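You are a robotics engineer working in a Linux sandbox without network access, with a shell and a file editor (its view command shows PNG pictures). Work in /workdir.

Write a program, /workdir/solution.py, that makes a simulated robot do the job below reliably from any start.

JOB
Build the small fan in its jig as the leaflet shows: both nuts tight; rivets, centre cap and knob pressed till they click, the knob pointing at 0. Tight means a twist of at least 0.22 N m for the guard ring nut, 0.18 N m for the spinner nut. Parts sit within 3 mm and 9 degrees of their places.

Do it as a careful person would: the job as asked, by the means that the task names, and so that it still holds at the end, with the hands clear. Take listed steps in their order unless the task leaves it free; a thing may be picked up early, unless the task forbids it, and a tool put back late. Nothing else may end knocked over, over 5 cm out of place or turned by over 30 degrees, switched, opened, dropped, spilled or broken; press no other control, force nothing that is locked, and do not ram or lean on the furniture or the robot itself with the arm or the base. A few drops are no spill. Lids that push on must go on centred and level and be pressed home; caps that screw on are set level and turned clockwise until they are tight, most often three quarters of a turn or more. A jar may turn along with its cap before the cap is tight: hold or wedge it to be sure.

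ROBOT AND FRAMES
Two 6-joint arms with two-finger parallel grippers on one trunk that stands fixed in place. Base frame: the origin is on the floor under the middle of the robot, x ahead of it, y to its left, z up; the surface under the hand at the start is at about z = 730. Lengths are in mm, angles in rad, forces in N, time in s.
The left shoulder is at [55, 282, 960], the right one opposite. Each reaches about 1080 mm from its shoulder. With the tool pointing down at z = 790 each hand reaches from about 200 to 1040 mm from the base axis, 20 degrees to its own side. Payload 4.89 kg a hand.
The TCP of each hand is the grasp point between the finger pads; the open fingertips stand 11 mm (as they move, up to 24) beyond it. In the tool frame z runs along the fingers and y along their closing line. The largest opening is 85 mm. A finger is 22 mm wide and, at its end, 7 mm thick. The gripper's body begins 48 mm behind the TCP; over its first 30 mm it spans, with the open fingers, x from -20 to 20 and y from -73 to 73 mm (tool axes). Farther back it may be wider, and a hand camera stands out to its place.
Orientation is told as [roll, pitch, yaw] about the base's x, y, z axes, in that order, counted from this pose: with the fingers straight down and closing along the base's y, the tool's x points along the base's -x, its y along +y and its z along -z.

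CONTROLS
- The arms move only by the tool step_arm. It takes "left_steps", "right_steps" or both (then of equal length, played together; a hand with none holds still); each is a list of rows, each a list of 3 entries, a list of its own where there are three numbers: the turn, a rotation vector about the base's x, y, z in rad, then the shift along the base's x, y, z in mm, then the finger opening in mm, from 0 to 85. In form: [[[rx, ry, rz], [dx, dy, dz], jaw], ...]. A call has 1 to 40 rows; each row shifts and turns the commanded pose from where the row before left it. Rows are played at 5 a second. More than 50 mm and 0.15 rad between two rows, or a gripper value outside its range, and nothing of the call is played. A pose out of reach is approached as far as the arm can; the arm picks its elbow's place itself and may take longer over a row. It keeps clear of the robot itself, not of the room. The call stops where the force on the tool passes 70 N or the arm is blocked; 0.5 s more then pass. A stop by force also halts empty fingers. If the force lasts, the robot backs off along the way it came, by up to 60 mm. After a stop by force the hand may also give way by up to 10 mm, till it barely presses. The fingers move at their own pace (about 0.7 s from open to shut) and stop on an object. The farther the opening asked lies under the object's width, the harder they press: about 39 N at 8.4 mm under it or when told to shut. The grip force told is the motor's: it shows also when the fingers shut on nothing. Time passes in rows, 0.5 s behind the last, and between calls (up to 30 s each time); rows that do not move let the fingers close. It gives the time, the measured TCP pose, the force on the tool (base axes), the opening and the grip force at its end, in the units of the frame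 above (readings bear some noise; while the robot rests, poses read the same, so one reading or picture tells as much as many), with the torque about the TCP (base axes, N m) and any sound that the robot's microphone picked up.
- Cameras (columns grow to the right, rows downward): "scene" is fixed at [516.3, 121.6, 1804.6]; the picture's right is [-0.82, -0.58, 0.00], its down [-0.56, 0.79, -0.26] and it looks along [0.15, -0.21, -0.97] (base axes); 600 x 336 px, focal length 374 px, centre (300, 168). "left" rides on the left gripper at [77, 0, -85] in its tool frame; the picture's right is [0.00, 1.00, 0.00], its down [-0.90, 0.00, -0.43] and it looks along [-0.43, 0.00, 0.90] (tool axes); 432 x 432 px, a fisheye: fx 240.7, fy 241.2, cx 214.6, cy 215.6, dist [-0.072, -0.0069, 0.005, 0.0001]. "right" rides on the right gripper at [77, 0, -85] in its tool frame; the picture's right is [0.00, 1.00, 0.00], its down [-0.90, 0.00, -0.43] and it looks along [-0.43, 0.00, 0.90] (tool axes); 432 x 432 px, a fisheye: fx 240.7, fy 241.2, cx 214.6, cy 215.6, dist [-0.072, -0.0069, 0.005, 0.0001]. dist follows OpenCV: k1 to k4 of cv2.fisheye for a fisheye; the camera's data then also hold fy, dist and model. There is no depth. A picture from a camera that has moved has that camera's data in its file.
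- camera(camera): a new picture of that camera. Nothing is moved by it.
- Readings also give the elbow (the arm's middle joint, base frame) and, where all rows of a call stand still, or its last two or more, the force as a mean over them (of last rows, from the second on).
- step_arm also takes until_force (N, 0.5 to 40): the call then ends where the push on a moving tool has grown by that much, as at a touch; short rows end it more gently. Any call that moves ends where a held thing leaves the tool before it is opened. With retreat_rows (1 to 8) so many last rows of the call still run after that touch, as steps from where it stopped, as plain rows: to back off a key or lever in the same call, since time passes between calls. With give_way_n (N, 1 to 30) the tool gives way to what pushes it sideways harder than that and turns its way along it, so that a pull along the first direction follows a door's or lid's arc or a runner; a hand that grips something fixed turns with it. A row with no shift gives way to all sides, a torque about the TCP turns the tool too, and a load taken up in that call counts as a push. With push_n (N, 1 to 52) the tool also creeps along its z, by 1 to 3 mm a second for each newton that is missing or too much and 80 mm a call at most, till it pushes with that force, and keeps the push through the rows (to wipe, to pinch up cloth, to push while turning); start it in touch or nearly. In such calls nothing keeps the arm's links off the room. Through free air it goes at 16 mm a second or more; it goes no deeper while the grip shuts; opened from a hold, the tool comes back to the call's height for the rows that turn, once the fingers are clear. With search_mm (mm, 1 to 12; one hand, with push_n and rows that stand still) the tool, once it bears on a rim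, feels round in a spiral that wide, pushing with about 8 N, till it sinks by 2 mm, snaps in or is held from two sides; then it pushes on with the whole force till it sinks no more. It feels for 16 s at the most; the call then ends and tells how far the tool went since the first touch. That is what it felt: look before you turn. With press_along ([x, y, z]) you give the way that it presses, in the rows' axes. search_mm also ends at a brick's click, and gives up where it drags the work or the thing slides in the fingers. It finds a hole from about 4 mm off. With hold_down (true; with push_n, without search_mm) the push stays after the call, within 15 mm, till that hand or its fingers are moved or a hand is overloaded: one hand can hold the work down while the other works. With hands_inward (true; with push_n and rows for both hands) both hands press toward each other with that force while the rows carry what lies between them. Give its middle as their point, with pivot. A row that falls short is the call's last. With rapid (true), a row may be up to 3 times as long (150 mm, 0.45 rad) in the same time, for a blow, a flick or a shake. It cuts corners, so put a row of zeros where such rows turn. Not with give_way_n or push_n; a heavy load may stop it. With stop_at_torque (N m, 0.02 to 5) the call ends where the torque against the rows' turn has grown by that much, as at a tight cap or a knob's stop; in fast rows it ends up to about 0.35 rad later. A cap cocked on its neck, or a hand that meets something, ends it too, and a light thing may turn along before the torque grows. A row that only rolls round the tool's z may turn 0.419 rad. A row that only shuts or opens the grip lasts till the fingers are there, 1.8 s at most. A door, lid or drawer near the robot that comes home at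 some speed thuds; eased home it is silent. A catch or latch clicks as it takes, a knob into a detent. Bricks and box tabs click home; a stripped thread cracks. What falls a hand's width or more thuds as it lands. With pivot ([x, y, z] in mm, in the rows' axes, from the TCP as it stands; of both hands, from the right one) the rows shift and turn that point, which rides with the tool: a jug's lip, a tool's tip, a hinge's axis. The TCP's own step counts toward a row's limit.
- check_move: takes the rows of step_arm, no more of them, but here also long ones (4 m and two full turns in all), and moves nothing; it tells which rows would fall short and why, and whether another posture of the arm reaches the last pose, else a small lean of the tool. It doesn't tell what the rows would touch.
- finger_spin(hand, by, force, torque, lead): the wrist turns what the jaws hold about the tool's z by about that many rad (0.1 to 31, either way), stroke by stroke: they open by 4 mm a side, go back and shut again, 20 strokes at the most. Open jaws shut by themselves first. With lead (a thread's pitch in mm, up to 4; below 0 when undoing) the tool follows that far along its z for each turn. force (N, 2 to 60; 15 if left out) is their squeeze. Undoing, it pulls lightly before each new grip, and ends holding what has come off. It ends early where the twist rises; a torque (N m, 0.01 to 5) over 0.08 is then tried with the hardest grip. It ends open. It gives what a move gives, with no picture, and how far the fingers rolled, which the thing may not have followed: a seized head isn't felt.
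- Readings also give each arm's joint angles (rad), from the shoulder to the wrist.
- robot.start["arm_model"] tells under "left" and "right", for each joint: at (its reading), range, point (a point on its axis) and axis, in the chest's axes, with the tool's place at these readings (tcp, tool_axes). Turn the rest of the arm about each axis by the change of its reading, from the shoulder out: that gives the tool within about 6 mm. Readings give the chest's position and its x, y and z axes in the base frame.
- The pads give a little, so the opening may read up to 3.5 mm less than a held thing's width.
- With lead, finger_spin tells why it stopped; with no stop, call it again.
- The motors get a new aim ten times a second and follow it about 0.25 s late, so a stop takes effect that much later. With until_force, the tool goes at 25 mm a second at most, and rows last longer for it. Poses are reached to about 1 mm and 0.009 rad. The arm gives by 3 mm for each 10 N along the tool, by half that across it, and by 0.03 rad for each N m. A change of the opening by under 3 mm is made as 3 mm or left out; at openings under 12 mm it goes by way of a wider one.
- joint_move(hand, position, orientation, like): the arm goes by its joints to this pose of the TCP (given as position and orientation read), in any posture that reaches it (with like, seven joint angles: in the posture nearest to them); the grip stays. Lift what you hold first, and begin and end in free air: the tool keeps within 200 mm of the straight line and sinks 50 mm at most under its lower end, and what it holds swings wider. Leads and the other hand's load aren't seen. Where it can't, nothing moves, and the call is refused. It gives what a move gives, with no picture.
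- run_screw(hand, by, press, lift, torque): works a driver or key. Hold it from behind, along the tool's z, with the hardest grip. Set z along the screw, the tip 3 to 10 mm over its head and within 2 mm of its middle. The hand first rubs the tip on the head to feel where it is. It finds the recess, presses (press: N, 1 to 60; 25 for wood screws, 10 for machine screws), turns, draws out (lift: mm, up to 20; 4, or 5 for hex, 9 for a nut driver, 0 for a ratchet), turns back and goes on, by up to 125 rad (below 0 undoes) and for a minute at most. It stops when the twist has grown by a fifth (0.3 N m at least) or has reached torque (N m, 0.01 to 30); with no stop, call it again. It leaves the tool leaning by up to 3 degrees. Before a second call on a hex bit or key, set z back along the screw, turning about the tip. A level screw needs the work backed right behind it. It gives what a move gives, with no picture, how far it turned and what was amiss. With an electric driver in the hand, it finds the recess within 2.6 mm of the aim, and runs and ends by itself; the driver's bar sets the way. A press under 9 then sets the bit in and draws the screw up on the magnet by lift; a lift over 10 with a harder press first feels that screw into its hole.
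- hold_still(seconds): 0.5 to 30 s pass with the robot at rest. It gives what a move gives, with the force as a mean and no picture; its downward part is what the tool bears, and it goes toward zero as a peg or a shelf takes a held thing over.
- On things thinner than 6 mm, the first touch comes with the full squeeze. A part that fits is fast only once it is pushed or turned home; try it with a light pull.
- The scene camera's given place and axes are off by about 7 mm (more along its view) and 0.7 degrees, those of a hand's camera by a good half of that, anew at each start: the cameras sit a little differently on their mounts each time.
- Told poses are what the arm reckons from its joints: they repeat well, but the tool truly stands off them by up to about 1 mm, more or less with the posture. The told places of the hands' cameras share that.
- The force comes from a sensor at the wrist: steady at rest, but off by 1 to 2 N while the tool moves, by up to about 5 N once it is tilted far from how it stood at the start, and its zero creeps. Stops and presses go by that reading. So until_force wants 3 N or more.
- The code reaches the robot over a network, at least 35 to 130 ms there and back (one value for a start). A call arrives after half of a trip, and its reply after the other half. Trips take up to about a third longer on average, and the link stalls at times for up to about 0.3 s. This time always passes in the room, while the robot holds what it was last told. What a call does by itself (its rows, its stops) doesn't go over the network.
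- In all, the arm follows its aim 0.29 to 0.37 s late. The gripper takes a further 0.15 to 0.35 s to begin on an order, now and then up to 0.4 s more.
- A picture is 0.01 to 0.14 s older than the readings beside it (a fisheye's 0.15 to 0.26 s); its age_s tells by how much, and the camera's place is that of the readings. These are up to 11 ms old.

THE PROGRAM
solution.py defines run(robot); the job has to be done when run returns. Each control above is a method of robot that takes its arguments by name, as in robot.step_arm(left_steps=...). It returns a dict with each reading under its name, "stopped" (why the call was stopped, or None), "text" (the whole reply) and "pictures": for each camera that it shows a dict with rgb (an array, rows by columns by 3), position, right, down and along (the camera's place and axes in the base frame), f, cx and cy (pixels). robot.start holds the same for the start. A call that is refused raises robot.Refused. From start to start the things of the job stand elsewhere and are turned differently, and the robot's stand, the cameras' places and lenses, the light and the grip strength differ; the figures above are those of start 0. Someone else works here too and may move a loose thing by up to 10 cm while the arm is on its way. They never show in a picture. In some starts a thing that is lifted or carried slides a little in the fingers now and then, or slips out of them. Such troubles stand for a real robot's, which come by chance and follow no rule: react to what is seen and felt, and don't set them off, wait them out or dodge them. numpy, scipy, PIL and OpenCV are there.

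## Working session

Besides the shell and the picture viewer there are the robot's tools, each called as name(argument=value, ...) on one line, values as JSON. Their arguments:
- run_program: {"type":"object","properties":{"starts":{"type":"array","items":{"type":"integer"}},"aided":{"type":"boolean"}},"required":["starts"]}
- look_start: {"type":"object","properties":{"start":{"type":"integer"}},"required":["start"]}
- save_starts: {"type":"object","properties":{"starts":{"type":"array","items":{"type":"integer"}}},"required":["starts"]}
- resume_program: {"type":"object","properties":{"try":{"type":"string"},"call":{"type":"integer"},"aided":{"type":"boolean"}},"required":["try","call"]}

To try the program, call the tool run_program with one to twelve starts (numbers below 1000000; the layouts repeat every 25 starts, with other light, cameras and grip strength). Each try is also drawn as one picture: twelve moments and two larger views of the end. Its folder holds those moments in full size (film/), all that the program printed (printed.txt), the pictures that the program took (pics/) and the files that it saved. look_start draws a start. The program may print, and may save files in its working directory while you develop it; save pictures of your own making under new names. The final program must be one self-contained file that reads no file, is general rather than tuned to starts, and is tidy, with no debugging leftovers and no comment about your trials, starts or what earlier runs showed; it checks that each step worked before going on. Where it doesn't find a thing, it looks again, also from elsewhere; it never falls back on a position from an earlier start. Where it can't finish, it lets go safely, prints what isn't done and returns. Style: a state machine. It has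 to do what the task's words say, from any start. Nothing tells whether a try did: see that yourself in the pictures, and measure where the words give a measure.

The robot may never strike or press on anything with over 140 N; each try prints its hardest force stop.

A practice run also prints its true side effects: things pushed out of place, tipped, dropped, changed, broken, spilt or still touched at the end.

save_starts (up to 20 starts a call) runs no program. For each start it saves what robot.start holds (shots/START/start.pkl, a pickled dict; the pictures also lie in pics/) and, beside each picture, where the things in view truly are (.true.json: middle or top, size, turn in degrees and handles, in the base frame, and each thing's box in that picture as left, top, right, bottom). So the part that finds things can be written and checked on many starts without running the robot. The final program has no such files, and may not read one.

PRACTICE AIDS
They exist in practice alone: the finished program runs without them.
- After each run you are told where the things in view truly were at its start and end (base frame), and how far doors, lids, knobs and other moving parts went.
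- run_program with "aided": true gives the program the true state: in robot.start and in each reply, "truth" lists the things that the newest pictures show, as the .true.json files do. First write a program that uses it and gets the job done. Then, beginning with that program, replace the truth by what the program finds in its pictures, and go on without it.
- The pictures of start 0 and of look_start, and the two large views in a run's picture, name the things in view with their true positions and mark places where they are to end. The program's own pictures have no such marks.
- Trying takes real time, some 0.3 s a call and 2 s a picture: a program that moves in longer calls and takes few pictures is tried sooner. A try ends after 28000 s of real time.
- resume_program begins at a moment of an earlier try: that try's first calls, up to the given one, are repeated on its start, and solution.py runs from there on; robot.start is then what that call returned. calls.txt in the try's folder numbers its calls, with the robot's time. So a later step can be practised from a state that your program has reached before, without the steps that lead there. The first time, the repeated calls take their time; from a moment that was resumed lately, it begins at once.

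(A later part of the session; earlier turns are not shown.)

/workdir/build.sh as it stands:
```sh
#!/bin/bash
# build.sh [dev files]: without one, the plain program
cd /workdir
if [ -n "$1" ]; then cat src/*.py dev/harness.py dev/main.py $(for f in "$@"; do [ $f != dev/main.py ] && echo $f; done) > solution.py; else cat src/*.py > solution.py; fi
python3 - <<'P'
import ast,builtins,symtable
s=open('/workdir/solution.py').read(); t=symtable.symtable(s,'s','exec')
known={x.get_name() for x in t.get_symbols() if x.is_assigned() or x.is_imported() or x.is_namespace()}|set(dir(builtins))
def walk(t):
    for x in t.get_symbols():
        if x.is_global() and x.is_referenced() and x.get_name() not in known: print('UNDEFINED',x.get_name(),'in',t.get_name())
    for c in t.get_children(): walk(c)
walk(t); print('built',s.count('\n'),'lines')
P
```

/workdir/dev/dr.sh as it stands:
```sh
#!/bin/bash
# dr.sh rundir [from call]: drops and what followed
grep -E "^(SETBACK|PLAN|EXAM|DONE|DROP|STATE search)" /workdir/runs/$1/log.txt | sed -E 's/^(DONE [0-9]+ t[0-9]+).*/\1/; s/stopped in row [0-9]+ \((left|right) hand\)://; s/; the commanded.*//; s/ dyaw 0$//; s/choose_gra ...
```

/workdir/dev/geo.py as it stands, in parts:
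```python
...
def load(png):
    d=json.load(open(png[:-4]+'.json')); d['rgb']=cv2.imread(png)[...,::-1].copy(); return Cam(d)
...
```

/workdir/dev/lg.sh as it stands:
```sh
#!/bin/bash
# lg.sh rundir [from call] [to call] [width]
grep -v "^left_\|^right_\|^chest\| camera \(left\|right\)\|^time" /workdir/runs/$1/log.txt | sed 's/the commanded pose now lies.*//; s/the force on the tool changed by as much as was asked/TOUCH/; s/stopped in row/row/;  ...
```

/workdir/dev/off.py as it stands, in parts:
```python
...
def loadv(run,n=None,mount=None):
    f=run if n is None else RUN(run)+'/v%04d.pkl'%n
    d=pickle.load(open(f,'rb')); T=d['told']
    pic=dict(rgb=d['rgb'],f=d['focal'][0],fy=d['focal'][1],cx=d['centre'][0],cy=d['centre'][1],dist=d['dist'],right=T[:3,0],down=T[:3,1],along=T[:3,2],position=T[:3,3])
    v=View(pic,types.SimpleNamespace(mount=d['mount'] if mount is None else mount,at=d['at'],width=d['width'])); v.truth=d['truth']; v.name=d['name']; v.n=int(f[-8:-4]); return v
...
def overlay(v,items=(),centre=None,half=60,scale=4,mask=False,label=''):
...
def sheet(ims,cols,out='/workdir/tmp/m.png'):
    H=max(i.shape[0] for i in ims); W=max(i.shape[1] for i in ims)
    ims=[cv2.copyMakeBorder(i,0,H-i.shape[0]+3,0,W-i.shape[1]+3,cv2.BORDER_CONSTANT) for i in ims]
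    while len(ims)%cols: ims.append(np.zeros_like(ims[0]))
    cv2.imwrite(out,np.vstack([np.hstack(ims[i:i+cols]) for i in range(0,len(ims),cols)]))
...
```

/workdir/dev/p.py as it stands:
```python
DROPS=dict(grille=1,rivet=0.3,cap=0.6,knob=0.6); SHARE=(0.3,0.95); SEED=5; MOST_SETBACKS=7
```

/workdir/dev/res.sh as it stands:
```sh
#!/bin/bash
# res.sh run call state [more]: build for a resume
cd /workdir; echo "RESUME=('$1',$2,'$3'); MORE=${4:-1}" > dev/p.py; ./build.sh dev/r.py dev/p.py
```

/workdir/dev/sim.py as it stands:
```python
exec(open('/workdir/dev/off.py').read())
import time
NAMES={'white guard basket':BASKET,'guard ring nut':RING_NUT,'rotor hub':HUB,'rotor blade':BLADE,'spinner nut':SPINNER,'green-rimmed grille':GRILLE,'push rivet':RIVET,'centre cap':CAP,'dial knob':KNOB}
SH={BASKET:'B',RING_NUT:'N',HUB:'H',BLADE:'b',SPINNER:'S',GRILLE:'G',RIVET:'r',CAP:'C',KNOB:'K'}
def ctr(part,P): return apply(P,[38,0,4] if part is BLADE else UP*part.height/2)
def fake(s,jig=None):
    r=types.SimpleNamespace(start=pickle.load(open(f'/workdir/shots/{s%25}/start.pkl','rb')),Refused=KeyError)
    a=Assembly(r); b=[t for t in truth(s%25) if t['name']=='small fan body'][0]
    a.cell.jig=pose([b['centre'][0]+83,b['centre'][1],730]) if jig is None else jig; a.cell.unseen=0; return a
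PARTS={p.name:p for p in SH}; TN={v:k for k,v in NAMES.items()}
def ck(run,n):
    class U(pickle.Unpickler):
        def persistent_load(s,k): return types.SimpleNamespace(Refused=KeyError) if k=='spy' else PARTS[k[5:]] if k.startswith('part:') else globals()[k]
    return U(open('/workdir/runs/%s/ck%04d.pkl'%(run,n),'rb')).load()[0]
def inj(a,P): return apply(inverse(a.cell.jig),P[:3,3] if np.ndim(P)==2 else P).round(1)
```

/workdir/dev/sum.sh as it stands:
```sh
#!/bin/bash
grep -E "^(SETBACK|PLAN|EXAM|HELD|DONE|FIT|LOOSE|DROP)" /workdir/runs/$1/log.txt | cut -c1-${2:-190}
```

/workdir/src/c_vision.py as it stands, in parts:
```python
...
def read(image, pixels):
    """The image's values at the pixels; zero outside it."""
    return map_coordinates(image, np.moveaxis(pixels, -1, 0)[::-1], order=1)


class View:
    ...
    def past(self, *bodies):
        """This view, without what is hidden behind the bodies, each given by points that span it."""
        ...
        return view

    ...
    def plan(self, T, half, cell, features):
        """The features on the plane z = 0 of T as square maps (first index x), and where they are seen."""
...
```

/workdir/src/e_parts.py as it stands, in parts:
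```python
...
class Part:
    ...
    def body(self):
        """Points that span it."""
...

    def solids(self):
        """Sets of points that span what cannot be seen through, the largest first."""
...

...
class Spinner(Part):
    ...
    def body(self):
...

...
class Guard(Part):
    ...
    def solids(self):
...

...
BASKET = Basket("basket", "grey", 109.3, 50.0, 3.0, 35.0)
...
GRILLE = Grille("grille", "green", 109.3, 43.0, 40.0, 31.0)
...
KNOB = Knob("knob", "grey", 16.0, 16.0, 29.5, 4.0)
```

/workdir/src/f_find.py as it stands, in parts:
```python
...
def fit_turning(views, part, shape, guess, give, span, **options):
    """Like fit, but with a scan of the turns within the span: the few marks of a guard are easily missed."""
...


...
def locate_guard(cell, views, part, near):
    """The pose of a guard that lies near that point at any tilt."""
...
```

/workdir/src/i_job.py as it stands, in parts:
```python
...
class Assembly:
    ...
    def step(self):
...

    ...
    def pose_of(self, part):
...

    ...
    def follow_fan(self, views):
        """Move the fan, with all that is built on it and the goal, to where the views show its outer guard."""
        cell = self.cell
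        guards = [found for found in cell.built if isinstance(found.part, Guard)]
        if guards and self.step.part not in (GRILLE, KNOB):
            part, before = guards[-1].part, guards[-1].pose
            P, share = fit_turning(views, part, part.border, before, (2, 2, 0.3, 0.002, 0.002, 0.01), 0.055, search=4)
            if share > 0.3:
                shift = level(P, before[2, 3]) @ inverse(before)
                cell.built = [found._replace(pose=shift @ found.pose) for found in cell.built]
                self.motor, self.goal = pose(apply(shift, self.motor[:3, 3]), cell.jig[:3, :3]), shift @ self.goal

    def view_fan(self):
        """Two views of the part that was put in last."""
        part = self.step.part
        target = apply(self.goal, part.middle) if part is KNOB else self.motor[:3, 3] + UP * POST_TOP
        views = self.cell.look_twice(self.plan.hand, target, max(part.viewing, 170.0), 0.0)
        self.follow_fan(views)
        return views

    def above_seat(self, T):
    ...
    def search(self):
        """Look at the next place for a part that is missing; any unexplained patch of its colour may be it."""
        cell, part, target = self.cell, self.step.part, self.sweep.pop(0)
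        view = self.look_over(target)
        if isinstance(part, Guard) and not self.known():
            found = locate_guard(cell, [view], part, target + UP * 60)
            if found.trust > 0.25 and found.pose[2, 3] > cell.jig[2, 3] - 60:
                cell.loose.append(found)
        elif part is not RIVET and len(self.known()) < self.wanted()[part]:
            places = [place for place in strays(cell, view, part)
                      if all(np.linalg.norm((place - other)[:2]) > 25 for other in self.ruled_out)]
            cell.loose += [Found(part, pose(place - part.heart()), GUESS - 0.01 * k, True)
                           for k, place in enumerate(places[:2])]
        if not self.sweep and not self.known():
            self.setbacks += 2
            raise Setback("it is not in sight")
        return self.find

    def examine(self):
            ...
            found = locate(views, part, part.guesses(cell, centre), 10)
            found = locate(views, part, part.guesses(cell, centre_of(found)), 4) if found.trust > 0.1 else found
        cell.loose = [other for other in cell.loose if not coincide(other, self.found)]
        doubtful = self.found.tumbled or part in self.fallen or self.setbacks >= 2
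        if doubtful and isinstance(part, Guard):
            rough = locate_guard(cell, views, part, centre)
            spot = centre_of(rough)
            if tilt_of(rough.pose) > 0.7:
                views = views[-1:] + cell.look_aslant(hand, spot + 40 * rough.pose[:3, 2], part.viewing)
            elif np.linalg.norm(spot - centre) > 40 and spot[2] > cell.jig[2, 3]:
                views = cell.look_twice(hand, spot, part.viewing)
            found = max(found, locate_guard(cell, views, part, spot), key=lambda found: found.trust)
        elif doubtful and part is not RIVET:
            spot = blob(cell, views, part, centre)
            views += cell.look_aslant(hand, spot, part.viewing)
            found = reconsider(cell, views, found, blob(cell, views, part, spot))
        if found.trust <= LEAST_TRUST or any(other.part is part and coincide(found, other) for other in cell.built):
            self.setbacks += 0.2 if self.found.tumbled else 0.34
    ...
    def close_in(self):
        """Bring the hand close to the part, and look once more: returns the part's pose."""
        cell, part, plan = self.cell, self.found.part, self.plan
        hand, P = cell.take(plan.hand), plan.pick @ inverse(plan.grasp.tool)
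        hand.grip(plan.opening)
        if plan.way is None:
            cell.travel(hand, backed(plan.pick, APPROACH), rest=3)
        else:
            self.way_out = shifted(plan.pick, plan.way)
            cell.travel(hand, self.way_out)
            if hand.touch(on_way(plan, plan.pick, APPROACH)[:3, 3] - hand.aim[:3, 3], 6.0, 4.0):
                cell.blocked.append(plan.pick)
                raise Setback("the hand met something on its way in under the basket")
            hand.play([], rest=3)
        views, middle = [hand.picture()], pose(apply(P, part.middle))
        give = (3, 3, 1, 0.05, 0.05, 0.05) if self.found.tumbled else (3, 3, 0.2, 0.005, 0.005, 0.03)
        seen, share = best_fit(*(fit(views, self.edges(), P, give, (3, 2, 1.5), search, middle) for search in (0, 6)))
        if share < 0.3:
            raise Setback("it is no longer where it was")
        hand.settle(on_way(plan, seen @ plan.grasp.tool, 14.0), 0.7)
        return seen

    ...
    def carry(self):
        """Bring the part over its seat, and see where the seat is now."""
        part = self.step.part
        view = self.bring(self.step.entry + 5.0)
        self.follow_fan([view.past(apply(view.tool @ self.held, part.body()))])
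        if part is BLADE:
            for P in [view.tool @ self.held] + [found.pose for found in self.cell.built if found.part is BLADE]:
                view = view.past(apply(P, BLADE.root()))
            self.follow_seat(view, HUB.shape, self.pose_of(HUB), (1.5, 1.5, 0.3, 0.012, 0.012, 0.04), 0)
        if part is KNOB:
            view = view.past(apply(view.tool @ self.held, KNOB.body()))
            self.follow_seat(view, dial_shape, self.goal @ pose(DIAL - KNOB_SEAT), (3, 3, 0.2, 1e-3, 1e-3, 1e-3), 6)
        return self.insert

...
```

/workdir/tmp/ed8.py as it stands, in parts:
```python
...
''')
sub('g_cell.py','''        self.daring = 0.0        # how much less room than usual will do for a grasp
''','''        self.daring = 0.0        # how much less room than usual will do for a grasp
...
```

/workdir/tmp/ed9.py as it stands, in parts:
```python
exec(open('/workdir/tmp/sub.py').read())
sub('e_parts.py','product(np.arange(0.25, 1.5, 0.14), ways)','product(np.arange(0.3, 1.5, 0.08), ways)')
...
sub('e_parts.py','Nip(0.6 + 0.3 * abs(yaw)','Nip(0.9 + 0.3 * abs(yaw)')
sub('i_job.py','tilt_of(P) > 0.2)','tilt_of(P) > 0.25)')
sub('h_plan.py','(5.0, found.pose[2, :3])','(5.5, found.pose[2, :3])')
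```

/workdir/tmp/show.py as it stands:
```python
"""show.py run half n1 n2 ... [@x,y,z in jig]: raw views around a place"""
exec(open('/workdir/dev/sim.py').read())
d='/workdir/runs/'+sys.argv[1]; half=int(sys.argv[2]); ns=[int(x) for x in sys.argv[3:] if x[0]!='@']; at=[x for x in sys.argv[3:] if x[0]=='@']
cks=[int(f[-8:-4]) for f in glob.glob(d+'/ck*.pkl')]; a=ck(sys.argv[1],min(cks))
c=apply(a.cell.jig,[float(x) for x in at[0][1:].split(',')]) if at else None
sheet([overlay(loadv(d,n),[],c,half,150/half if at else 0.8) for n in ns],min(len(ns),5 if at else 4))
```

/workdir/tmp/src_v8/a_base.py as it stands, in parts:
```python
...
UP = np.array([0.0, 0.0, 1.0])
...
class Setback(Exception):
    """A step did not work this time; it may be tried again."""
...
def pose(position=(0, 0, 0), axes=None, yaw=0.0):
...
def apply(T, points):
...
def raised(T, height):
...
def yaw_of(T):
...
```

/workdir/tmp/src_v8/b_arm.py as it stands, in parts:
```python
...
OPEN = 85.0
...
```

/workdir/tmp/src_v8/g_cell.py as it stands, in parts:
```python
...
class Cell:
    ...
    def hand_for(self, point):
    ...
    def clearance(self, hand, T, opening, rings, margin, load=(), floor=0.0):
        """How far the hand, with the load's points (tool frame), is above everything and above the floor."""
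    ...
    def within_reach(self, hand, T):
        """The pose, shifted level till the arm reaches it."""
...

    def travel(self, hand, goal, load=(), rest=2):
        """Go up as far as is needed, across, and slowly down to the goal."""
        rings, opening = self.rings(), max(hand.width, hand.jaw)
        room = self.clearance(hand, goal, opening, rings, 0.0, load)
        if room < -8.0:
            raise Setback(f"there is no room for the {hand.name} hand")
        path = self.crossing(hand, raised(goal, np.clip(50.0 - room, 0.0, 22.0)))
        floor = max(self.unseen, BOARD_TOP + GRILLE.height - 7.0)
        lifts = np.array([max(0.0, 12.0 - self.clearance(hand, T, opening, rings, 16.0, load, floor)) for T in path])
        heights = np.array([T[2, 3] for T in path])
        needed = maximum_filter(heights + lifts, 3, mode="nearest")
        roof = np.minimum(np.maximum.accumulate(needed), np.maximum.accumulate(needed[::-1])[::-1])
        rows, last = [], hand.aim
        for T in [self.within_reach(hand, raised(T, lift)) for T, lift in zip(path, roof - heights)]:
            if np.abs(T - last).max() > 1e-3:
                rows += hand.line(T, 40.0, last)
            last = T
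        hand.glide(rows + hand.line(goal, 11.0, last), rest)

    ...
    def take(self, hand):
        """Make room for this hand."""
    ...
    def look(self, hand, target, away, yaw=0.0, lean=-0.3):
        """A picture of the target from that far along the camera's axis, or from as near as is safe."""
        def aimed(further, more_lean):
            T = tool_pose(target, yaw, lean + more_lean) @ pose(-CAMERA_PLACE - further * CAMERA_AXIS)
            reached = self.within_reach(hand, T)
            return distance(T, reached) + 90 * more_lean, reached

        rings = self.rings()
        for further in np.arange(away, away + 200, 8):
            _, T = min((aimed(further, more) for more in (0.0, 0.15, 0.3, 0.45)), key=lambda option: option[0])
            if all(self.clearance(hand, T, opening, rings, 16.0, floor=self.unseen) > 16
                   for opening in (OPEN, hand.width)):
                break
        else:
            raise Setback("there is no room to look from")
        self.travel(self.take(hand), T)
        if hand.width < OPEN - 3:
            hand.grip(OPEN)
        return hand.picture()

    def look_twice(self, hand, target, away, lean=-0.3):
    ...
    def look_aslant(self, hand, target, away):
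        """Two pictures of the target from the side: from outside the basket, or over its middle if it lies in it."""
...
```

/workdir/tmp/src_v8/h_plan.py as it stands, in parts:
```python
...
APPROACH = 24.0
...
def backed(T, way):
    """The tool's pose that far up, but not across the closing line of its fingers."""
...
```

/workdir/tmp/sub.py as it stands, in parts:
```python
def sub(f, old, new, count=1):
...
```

```bash
cd /workdir && ./dev/dr.sh 036_start519 130 | awk '/^DONE 9/{p=1} p' | sed -n 12,24p; ./dev/lg.sh 036_start519 440 459 170; grep -A3 "^#299" runs/036_start521/log.txt | head -1 | cut -c130-500; python3 - <<'E'
import pickle
d=pickle.load(open('/workdir/shots/0/start.pkl','rb'))['arm_model']['left']; print(d['range'], d['at'])
E
```

```text
EXAM 0.66  n 437 rivet@[-12.1,-229,15.4] t94 err[1.1,1.7,-0.6] truetilt 91
PLAN right cost 0.45 w 6 open 20 pick 0/106 put 49/-77 left hand tilt 45 [-100,-180,185]
DROP rivet row 9/24 n 458 hand [-91,-96,230] [([-582,3,-723],91),([-174,-146,21],180),([85,86,132],0),([86,-85,132],0)]
EXAM find 0.52  n 467 rivet@[-267.2,-42.6,7.3] t91 err[-92.4,103.9,-13.7] truetilt 180
STATE search n 467 t1079
EXAM 0.80  n 473 rivet@[-173.3,-145.1,22.1] t178 err[1.2,1.2,1.1] truetilt 180
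PLAN right cost 0.37 w 14 open 28 pick 2/-7 put 63/-23 board tilt 117 [-60,-167,26]
EXAM 0.66  n 491 rivet@[-64.5,-161.9,15.8] t92 err[0.9,0,-0.2] truetilt 91
PLAN right cost 0.99 w 6 open 20 pick 6/-50 put 47/-84 left hand tilt 45 [-100,-180,185]
DONE 10 t1209
EXAM find 0.46  n 535 rivet@[-268.3,-57.8,7.3] t91 err[-181.5,29.7,-124.7] truetilt 0
STATE search n 535 t1226
STATE search n 537 t1229
#441 t1015 R  4r d[-0.9, 0.9, -10.0] j20 -> 800.5,-223.7,778.9 o 0.002,0.002,1.936 F -0.3,-0.9,0.2 T 0.11,-0.03,0.02 w 19.2/0 
#442 t1017 R  8r d[0.1, 0.1, -14.0] j20 {'until_force': 5.0}-> 800.7,-223.9,765.2 o 0.002,0.002,1.936 F -0.5,-0.4,0.2 T 0.04,-0.06,0.02 w 19.2/0 
#443 t1018 R  1r d[0.0, 0.0, 0.0] j0 -> 800.7,-223.9,765.2 o 0.002,0.002,1.936 F -0.3,-0.4,0.1 T 0.05,-0.03,0.02 w 6/34 
#444 t1021 R  8r d[0.0, 0.0, 32.0] j0 -> 800.9,-223.8,797 o 0.002,0.002,1.936 F -0.5,-0.4,-0.4 T 0.04,-0.06,0.01 w 6/35 
STATE hand_over n 444 t1021
#445 t1029 R  37r d[-82.5, 22.0, 130.2] j0 -> 718.9,-201.5,927.2 o -0.002,0.857,-1.576 F 0.1,0.4,-2.2 T 0.21,-0.03,0.02 w 6/36 
FIT in_hand [446] share 0.62 [0.2, 1.45, 1.2, -0.0, 0.01, -0.01]
#447 t1036 L  34r d[250.6, -705.9, -52.1] j28 -> 720.3,-93.2,1007.1 o -0.012,-0.785,-1.569 F 0.4,1.4,-1.1 T -0.31,0,0.03 w 28/0 
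#448 t1038 L  5r d[-0.6, -42.6, -42.0] j28 -> 720,-136.4,964.8 o -0.012,-0.784,-1.569 F 0.3,1.6,-0.8 T -0.31,0,0.03 w 28/0 
#449 t1040 L  4r d[-0.2, -11.2, -11.1] j28 -> 719.8,-147.1,954.4 o -0.012,-0.786,-1.569 F 0.3,1.3,-1.2 T -0.3,-0.01,0.04 w 28/0 
#450 t1042 L  7r d[-0.2, -9.9, -9.9] j28 {'until_force': 5.0}-> 719.5,-157.4,944.3 o -0.012,-0.786,-1.569 F 0,1.5,-1.5 T -0.36,-0.05,0.07 w 28/0 
#451 t1043 L  1r d[0.0, 0.0, 0.0] j0 -> 719.5,-157.4,944.3 o -0.01,-0.786,-1.569 F 0.1,1.3,-1.4 T -0.32,-0.07,0.07 w 13.6/37 
#452 t1045 R  1r d[0.0, 0.0, 0.0] j20 -> 718.9,-201.4,927.3 o -0.002,0.857,-1.576 F -0.1,0.8,-2.3 T 0.18,-0.04,0.02 w 20/0 
#453 t1047 L  9r d[0.7, 42.5, 42.3] j0 -> 720.2,-114.9,986.5 o -0.012,-0.784,-1.569 F 0.1,0.5,-1.5 T -0.25,-0.05,0.06 w 13.6/36 
STATE choose_hole n 453 t1047
#454 t1052 R  19r d[-198.5, -135.7, 132.9] j20 -> 520.2,-337.3,1060.4 o 0.004,0.002,0.003 F 0.2,0,-0.1 T -0.01,0.03,0.01 w 20/0 
#455 t1055 L  11r d[7.7, 11.0, -26.0] j28 -> 727.8,-103.5,960.6 o -0.339,-0.167,-0.45 F 0.3,0.4,-0.6 T -0.11,0.02,0.03 w 28.4/0 heard: thud
#456 t1056 L  3r d[0.0, 0.0, 0.0] j28 -> 727.9,-103.4,960.4 o -0.337,-0.169,-0.452 F 0.5,0.5,-0.8 T -0.13,0.06,0.03 w 28.4/0 
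#457 t1058 L  1r d[0.0, 0.0, 0.0] j0 -> 727.9,-103.4,960.4 o -0.337,-0.169,-0.452 F 0.2,0.6,-0.6 T -0.14,0.02,0.04 w 0/28 
#458 camera scene
DROP rivet row 9/24 n 458 hand [-91.0, -96.0, 230.0] [([-582.0, 3.0, -723.0], 91), ([-174.0, -146.0, 21.0], 180), ([85.0, 86.0, 132.0], 0), ([86.0, -85.0, 132.0], 0)]
STATE recover n 458 t1058
#459 t1059 L  4r d[0.0, 0.0, 0.0] j0 -> 727.9,-103.4,960.4 o -0.337,-0.169,-0.452 F 0.3,0.5,-0.6 T -0.12,0.04,0.04 w 0/28 
 hand out of reach, approached as far as the arm can: row 11 (row 11: joint 3 at its end (1 is at the shoulder); short by 6.0 mm and 0.0 rad)
[[-2.96706, 2.96706], [-1.65806, 1.95477], [0.0, 0.0], [0.03491, 2.86234], [-1.15192, 4.76475], [-2.96706, 2.96706], [-3.05433, 3.05433]] [0.03386, 0.35622, 0.0, 1.49226, 1.84918, 1.57045, 0.03595]
```

```bash
cd /workdir && python3 - <<'E'
exec(open('/workdir/tmp/sub.py').read())
sub('g_cell.py','''    def travel(self, hand, goal, load=(), rest=2):
        """Go up as far as is needed, across, and slowly down to the goal."""
        rings, opening = self.rings(), max(hand.width, hand.jaw)
        room = self.clearance(hand, goal, opening, rings, 0.0, load)
''','''    def travel(self, hand, goal, load=(), rest=2, target=None):
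        """Go up as far as is needed, across, and slowly down to the goal, which may lie around the target part."""
        rings, opening = self.rings(), max(hand.width, hand.jaw)
        room = self.clearance(hand, goal, opening, self.rings(without=target), 0.0, load)
''')
sub('i_job.py','cell.travel(hand, backed(plan.pick, APPROACH), rest=3)','cell.travel(hand, backed(plan.pick, APPROACH), rest=3, target=self.found)')
sub('g_cell.py','''            if all(self.clearance(hand, T, opening, rings, 16.0, floor=self.unseen) > 16
                   for opening in (OPEN, hand.width)):
                break
        else:
            raise Setback("there is no room to look from")
        self.travel(self.take(hand), T)
''','''            room = min(self.clearance(hand, T, width, rings, 16.0, floor=self.unseen) for width in (OPEN, hand.width))
            if room > 16:
                break
        self.travel(self.take(hand), self.within_reach(hand, raised(T, max(0.0, 16 - room))))
''')
sub('i_job.py','''                views = views[-1:] + cell.look_aslant(hand, spot + 40 * rough.pose[:3, 2], part.viewing)
''','''                views[:1] = cell.look_aslant(cell.hand_for(spot), spot + 40 * rough.pose[:3, 2], part.viewing)
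''')
E
./dev/res.sh 036_start500 316 choose_grasp
```

```text
built 2738 lines
```

resume_program(try="036_start500", call=316, aided=true)

```text
start 500: the program ran to its end; ended at 1039 s after 127 calls; force stops 0; side effects: none; picture: runs/037_start500/film.png
truly, at the start (base frame, mm): white guard basket middle [818.0, 212.0, 764.0], turned -90.0 degrees; rotor hub middle [665.0, 132.0, 748.0], turned -73.0 degrees; rotor blade middle [644.0, -164.0, 752.0], turned 0.0 degrees; rotor blade middle [644.0, -242.0, 752.0], turned 0.0 degrees; rotor blade middle [644.0, -320.0, 752.0], turned 0.0 degrees; green-rimmed grille middle [818.0, -328.0, 760.0], turned -90.0 degrees; guard ring nut middle [689.0, 45.0, 746.0], turned 179.0 degrees; spinner nut middle [581.0, 230.0, 746.0], turned -12.0 degrees; push rivet middle [601.0, -405.0, 746.0], turned 52.0 degrees; push rivet middle [668.0, -393.0, 753.0], turned -90.0 degrees; push rivet middle [650.0, -467.0, 739.0], turned -57.0 degrees; push rivet middle [668.0, -436.0, 753.0], turned -90.0 degrees; centre cap middle [650.0, 349.0, 745.0], turned 15.0 degrees; dial knob middle [646.0, 197.0, 747.0], turned 177.0 degrees; small fan body middle [734.0, -58.0, 800.0], turned -90.0 degrees; fan jig board middle [763.0, -58.0, 792.0], turned -90.0 degrees
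truly, at the end (base frame, mm): white guard basket middle [820.0, -56.0, 839.0], turned -88.0 degrees; rotor hub middle [820.0, -55.0, 844.0], turned -88.0 degrees; rotor blade middle [795.0, -101.0, 841.0], turned -118.0 degrees; rotor blade middle [873.0, -54.0, 841.0], turned 2.0 degrees; rotor blade middle [793.0, -10.0, 841.0], turned 122.0 degrees; green-rimmed grille middle [820.0, -63.0, 883.0], turned -1.0 degrees; guard ring nut middle [820.0, -55.0, 824.0], turned 157.0 degrees; spinner nut middle [820.0, -55.0, 863.0], turned -44.0 degrees; push rivet middle [602.0, -405.0, 746.0], turned 52.0 degrees; push rivet middle [668.0, -393.0, 753.0], turned -90.0 degrees; push rivet middle [650.0, -468.0, 739.0], turned -52.0 degrees; push rivet middle [668.0, -436.0, 753.0], turned -90.0 degrees; centre cap middle [650.0, 350.0, 745.0], turned 14.0 degrees; dial knob middle [646.0, 197.0, 747.0], turned 177.0 degrees
grille: it does not sit true in its seat
grille: it does not sit true in its seat
grille: it does not sit true in its seat
grille: it does not sit true in its seat
grille: it does not sit true in its seat
Not done: grille, rivet, rivet, rivet, rivet, centre cap, knob
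```

```bash
cd /workdir; ./dev/sum.sh 037_start500 170 | head -30; ./dev/lg.sh 037_start500 317 335 190 | grep "^#"
```

```text
PLAN right cost 0.32 w 40 open 54 pick 53/-26 put 0/14 seat tilt 0 [1.0, -1.0, 128.0]
FIT close_in [319] share 0.55 [-0.44, 0.62, 0.33, 0.01, 0.0, -0.0]
FIT close_in [319] share 0.57 [-0.45, 0.79, 0.31, 0.01, 0.0, -0.0]
FIT in_hand [325] share 0.51 [0.54, -0.58, -0.81, -0.01, 0.01, 0.0]
FIT in_hand [325] share 0.55 [0.09, -0.06, -0.29, -0.0, 0.0, 0.0]
HELD grille@[2.1, -1.0, 167.1] t1 err[1.7, 0.2, -1.8] truetilt 0 dyaw -0 vs plan [-0.24, -0.87, 0.72, 0.01, 0.02, -0.0]
FIT sitting [333, 335] share 0.69 [1.38, -3.56, 3.26, -0.01, -0.03, -0.01]
FIT sitting [333, 335] share 0.70 [1.38, -3.57, 3.28, -0.01, -0.03, -0.01]
SETBACK inspect 335 it does not sit true in its seat
FIT examine [340, 342] share 0.77 [1.58, -3.97, 3.27, -0.01, -0.03, -0.01]
FIT examine [340, 342] share 0.77 [1.57, -3.98, 3.29, -0.01, -0.03, -0.01]
FIT locate_guard [340, 342] share 0.64 [-0.12, 0.19, 1.14, 0.0, 0.01, -0.0]
FIT locate_guard [340, 342] share 0.77 [0.04, -0.03, 0.46, 0.0, -0.0, -0.01]
FIT locate_guard [340, 342] share 0.64 [-0.3, -0.15, 0.98, -0.01, 0.02, -0.0]
FIT locate_guard [340, 342] share 0.77 [0.04, -0.03, 0.46, 0.0, -0.0, -0.01]
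FIT locate_guard [340, 342] share 0.48 [7.14, 0.71, 0.9, -0.02, 0.23, -0.0]
FIT locate_guard [340, 342] share 0.77 [1.26, -0.25, 2.45, 0.01, 0.05, 0.01]
FIT locate_guard [340, 342] share 0.64 [-0.14, 0.04, 1.64, -0.01, 0.01, -0.0]
FIT locate_guard [340, 342] share 0.77 [0.04, -0.03, 0.46, 0.0, -0.0, -0.01]
FIT locate_guard [340, 342] share 0.64 [-0.71, 0.28, 1.35, -0.0, 0.01, -0.0]
FIT locate_guard [340, 342] share 0.77 [0.04, -0.03, 0.46, 0.0, -0.0, -0.01]
FIT locate_guard [340, 342] share 0.63 [2.51, 0.62, 0.06, -0.03, 0.2, -0.0]
FIT locate_guard [340, 342] share 0.77 [0.07, -0.03, 0.56, 0.0, 0.0, -0.01]
EXAM choose_grasp 0.88  n 342 grille@[2.2, -5.1, 152.3] t2 err[0.8, -0.9, -0.6] truetilt 2 dyaw -0
PLAN right cost 0.01 w 40 open 54 pick 2/-2 put 0/-1 seat tilt 0 [1.0, -1.0, 128.0]
FIT close_in [345] share 0.62 [0.37, 0.77, -0.38, -0.0, 0.0, 0.0]
FIT close_in [345] share 0.62 [0.36, 0.79, -0.38, -0.0, 0.0, 0.0]
FIT in_hand [351] share 0.62 [-0.28, 0.26, -0.65, 0.0, 0.0, 0.01]
FIT in_hand [351] share 0.60 [0.02, 0.09, -0.22, 0.0, 0.0, 0.0]
HELD grille@[1.1, -1.3, 167.4] t0 err[1.6, -0.1, -1.5] truetilt 1 dyaw 1 vs plan [0.18, 0.32, 0.35, -0.0, 0.0, -0.01]
#317 t751 R  1r d[0.0, 0.0, 0.0] j54 -> 840.3,-294.7,1011.4 o 0.002,-0.296,1.702 F -1,1.8,-0.7 T -0.19,-0.16,-0.07 w 54.5/0 
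#318 t759 R  37r d[-26.7, 87.1, -124.1] j54 -> 814.4,-207.7,887.6 o 0.792,0.569,-0.468 F -2.4,4.2,-0.9 T -0.16,-0.26,-0.3 w 54.5/0 
#320 t760 R  3r d[4.1, 4.0, -8.2] j54 -> 818.4,-203.8,879.3 o 0.803,0.569,-0.462 F -2.9,3.9,-0.6 T -0.18,-0.32,-0.38 w 54.5/0 
#321 t762 R  7r d[6.9, 4.8, -11.1] j54 {'until_force': 5.0}-> 824.9,-198.6,868 o 0.803,0.569,-0.462 F -2.6,3.9,-1 T -0.12,-0.32,-0.33 w 54.5/0 
#322 t764 R  1r d[0.0, 0.0, 0.0] j0 -> 824.8,-198.7,867.9 o 0.801,0.569,-0.462 F -2.8,3.9,-1.2 T -0.14,-0.29,-0.34 w 40.1/39 
#323 t767 R  8r d[0.0, 0.0, 32.0] j0 -> 825.1,-198.7,900.6 o 0.801,0.567,-0.463 F -3,3.9,-1.7 T -0.14,-0.32,-0.38 w 40.1/39 
#324 t771 R  20r d[-5.3, 138.7, 29.1] j0 -> 819.7,-59.6,929.7 o 0.003,-0.004,0.52 F 0,0.7,-0.5 T -0.12,-0.03,-0.03 w 40.1/38 
#326 t773 R  3r d[-1.3, -0.3, -4.0] j0 -> 818.1,-60.3,925 o 0.002,-0.015,0.522 F 0.7,0.6,-1.2 T -0.09,0.06,-0.02 w 40.1/38 
#327 t775 R  11r d[0.0, 0.0, -16.5] j0 {'until_force': 4.0}-> 819.1,-60.4,915.9 o 0,-0.017,0.522 F -0.3,0.7,0.7 T -0.14,-0.12,-0.01 w 40.1/38 row 10: TOUCH; 
#328 t785 R  7r d[0.0, 0.0, 0.0] j0 {'push_n': 8.0, 'press_along': [0, 0, -1], 'search_mm': 3.5}-> 819.6,-63,914.2 o -0.016,-0.026,0.529 F -0.4,0.2,0.6 T -0.07,0,-0.03 w 40.1/38 the right to
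#329 t786 R  1r d[0.0, 0.0, 0.0] j48 -> 819.6,-63,914.1 o -0.016,-0.026,0.529 F -0.1,0.2,-0.5 T -0.05,-0.01,-0.01 w 48.7/0 
#330 t788 R  7r d[0.0, 0.0, 26.0] j48 -> 819.5,-62.9,940.1 o -0.016,-0.026,0.529 F -0.1,0.3,-0.5 T -0.05,-0.05,-0.04 w 48.7/0 
#331 t791 R  9r d[-26.1, -68.9, 46.7] j48 -> 794.3,-131.7,986.6 o 0.006,-0.005,0.002 F -0.1,0.4,-0.2 T -0.04,-0.04,-0.01 w 48.7/0 
#332 t792 R  1r d[0.0, 0.0, 0.0] j85 -> 794.3,-131.8,986.6 o 0.006,-0.005,0.002 F 0,0.3,-0.4 T -0.03,-0.03,-0.01 w 85.2/0 
#334 t795 R  10r d[-0.3, 144.0, 0.0] j85 -> 793,12.4,985.9 o -0.002,-0.002,0.001 F 0,-0.3,-0.3 T 0.05,0,-0.02 w 85.2/0 
```

```bash
cd /workdir && cat > tmp/t12.py <<'E'
exec(open('/workdir/dev/sim.py').read())
for r in sys.argv[1:]:
    d='/workdir/runs/'+r; n0=[int(l.split()[5]) for l in open(d+'/log.txt') if l.startswith('DROP grille')][0]
    cks=sorted(int(f[-8:-4]) for f in glob.glob(d+'/ck*.pkl')); a=ck(r,[c for c in cks if c>n0][0]); B=a.pose_of(BASKET)
    ns=sorted(int(f[-8:-4]) for f in glob.glob(d+'/v*.pkl'))
    tr=lambda n:[(t['centre'],t['yaw']) for t in loadv(d,n).truth if t['name']==TN[BASKET]]
    after=[n for n in ns if n>n0][:4]
    print(r,'model',B[:2,3].round(1),'%.1f'%np.degrees(yaw_of(B)),'before',tr([n for n in ns if n<n0][-1]),'after',tr(after[1]))
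    V=[loadv(d,n) for n in after]
    for vs in (V[:2],V):
        P,sh=fit_turning(vs,BASKET,BASKET.border,B,(2,2,0.3,0.002,0.002,0.01),0.055,search=4); print('    ',P[:2,3].round(1),'%.1f'%np.degrees(yaw_of(P)),'%.2f'%sh)
E
python3 tmp/t12.py 036_start500 036_start505 036_start506 036_start509 036_start512 036_start513 036_start516 036_start521 036_start523; python3 tmp/show.py 037_start500 150 333 335 @0,0,130
```

```text
036_start500 model [819.8 -60.1] 90.1 before [([820.0, -59.0, 839.0], -90.0)] after [([821.0, -56.0, 839.0], -88.0)]
     [821.1 -56.6] 91.6 0.49
     [821.3 -56.6] 91.7 0.41
036_start505 model [769.3  -8.3] 91.1 before [([769.0, -8.0, 839.0], 91.0)] after [([769.0, -8.0, 839.0], 91.0)]
     [768.7  -8. ] 90.8 0.61
     [768.7  -8. ] 90.9 0.48
036_start506 model [769.3 -54.6] 91.0 before [([769.0, -55.0, 839.0], 1.0)] after [([769.0, -55.0, 839.0], 1.0)]
     [768.6 -53.6] 91.3 0.55
     [768.6 -53.7] 91.2 0.50
036_start509 model [816.9  -7.1] 89.6 before [([817.0, -8.0, 839.0], -90.0)] after [([817.0, -8.0, 839.0], -90.0)]
     [815.9  -8. ] 89.7 0.55
     [815.7  -8.2] 89.6 0.54
036_start512 model [766.7 -57.7] 90.4 before [([767.0, -58.0, 839.0], 0.0)] after [([767.0, -58.0, 839.0], 0.0)]
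     [765.6 -58. ] 90.5 0.57
     [765.5 -57.9] 90.6 0.54
036_start513 model [818.2  -7.1] -87.9 before [([818.0, -7.0, 839.0], 92.0)] after [([818.0, -7.0, 839.0], 92.0)]
     [817.4  -6.3] -88.0 0.53
     [817.6  -6.6] -88.1 0.49
036_start516 model [817.6  -6.2] 90.8 before [([818.0, -7.0, 839.0], 1.0)] after [([818.0, -7.0, 839.0], 1.0)]
     [816.5  -6.7] 90.5 0.60
     [816.6  -6.8] 90.6 0.61
036_start521 model [868.2 -57. ] -179.9 before [([868.0, -58.0, 839.0], 0.0)] after [([868.0, -58.0, 839.0], 0.0)]
     [867.4 -57.2] 179.6 0.45
     [867.6 -57.1] 179.4 0.40
036_start523 model [ 767.7 -106. ] 90.8 before [([768.0, -106.0, 839.0], -89.0)] after [([768.0, -106.0, 839.0], -89.0)]
     [ 766.9 -105.6] 91.4 0.62
     [ 766.9 -105.8] 91.3 0.55
```

```bash
cd /workdir && cat > tmp/t13.py <<'E'
exec(open('/workdir/dev/sim.py').read())
ims=[]
for r,c,pairs in (('037_start500',335,[(333,335),(340,342)]),('029_start324',282,[(290,292),(299,301)])):
    d='/workdir/runs/'+r; cks=sorted(int(f[-8:-4]) for f in glob.glob(d+'/ck*.pkl')); a=ck(r,[x for x in cks if x>=c][0]); B=a.pose_of(BASKET)
    for ns in pairs:
        V=[loadv(d,n) for n in ns]; tr=lambda k:[(t['centre'],t['yaw']) for t in V[-1].truth if t['name']==TN[k]]
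        G=locate_guard(a.cell,V,GRILLE,a.cell.jig[:3,3]+UP*140)
        print(r,'model',B[:2,3].round(1),'%.1f'%np.degrees(yaw_of(B)),'true',tr(BASKET),'grille',tr(GRILLE))
        for vs in (V,[v.past(*(apply(G.pose,b) for b in GRILLE.solids())) for v in V]):
            P,sh=fit_turning(vs,BASKET,BASKET.border,B,(2,2,0.3,0.002,0.002,0.01),0.055,search=4); print('    ',P[:2,3].round(1),'%.1f'%np.degrees(yaw_of(P)),'%.2f'%sh)
        ims.append(overlay(V[0],[(BASKET.border,P)],B[:3,3]+UP*45,160,1.4))
sheet(ims[:3],3)
E
python3 tmp/t13.py
```

```text
037_start500 model [819.8 -60.1] 90.1 true [([820.0, -56.0, 839.0], -88.0)] grille [([820.0, -63.0, 883.0], 0.0)]
     [821.1 -56.1] 92.4 0.46
     [820.6 -56.3] 92.3 0.76
037_start500 model [819.8 -60.1] 90.1 true [([820.0, -56.0, 839.0], -88.0)] grille [([820.0, -63.0, 883.0], 0.0)]
     [821.1 -56.5] 92.3 0.51
     [820.6 -56.5] 92.3 0.72
029_start324 model [869.7 -58.4] -179.4 true [([869.0, -58.0, 839.0], 1.0)] grille [([871.0, -82.0, 885.0], -85.0)]
     [869.6 -58.4] -179.6 0.37
     [869.8 -58.4] -179.5 0.40
029_start324 model [869.7 -58.4] -179.4 true [([869.0, -58.0, 839.0], 1.0)] grille [([871.0, -82.0, 885.0], -85.0)]
     [869.3 -58.3] 179.9 0.42
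     [869.4 -58.3] 179.9 0.54
```

View /workdir/tmp/m.png

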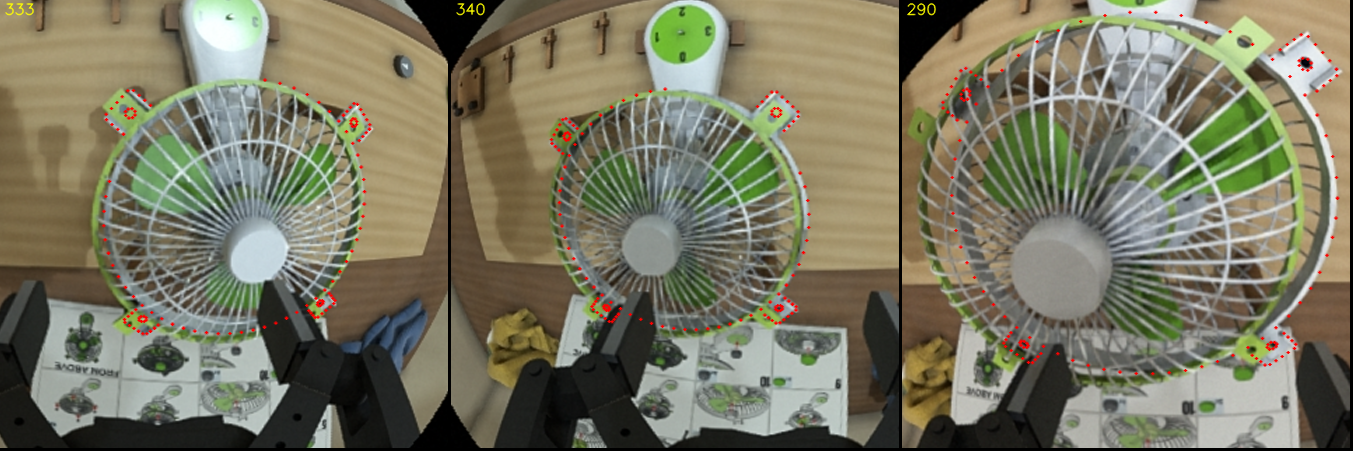

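```bash
cd /workdir && python3 - <<'E'
exec(open('/workdir/tmp/sub.py').read())
sub('i_job.py','''        if guards and self.step.part not in (GRILLE, KNOB):
''','''        if guards:
''')
sub('i_job.py','''        views = self.cell.look_twice(self.plan.hand, target, max(part.viewing, 170.0), 0.0)
        self.follow_fan(views)
''','''        views = self.cell.look_twice(self.plan.hand, target, max(part.viewing, 170.0), 0.0)
        if part not in (GRILLE, KNOB):
            self.follow_fan(views)
''')
sub('i_job.py','''        self.follow_fan([view.past(apply(view.tool @ self.held, part.body()))])
''','''        if part not in (GRILLE, KNOB):
            self.follow_fan([view.past(apply(view.tool @ self.held, part.body()))])
''')
sub('i_job.py','''        cell.loose.append(found)
        self.found, self.sweep, cell.unseen = found, [], 0.0
''','''        cell.loose.append(found)
        if part is GRILLE and self.setbacks >= 1:
            self.follow_fan([view.past(*(apply(found.pose, body) for body in part.solids())) for view in views])
        self.found, self.sweep, cell.unseen = found, [], 0.0
''')
E
./dev/res.sh 036_start500 307 examine 2; grep "^STATE" runs/036_start500/log.txt | awk '$4>=300 && $4<=318'
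```

```text
built 2742 lines
STATE recover n 304 t723
STATE find n 307 t727
STATE examine n 307 t727
STATE choose_grasp n 316 t749
STATE pick n 316 t749
STATE recover n 317 t760
```

```bash
cd /workdir && echo "DROPS=dict(basket=0.25,nut=0.2,hub=0.25,blade=0.17,spinner=0.25,grille=0.75,rivet=0.25,cap=0.4,knob=0.4); SHARE=(0.25,0.95); SEED=11; MOST_SETBACKS=8" > dev/p.py; ./build.sh dev/e13.py dev/p.py
```

```text
built 2773 lines
```

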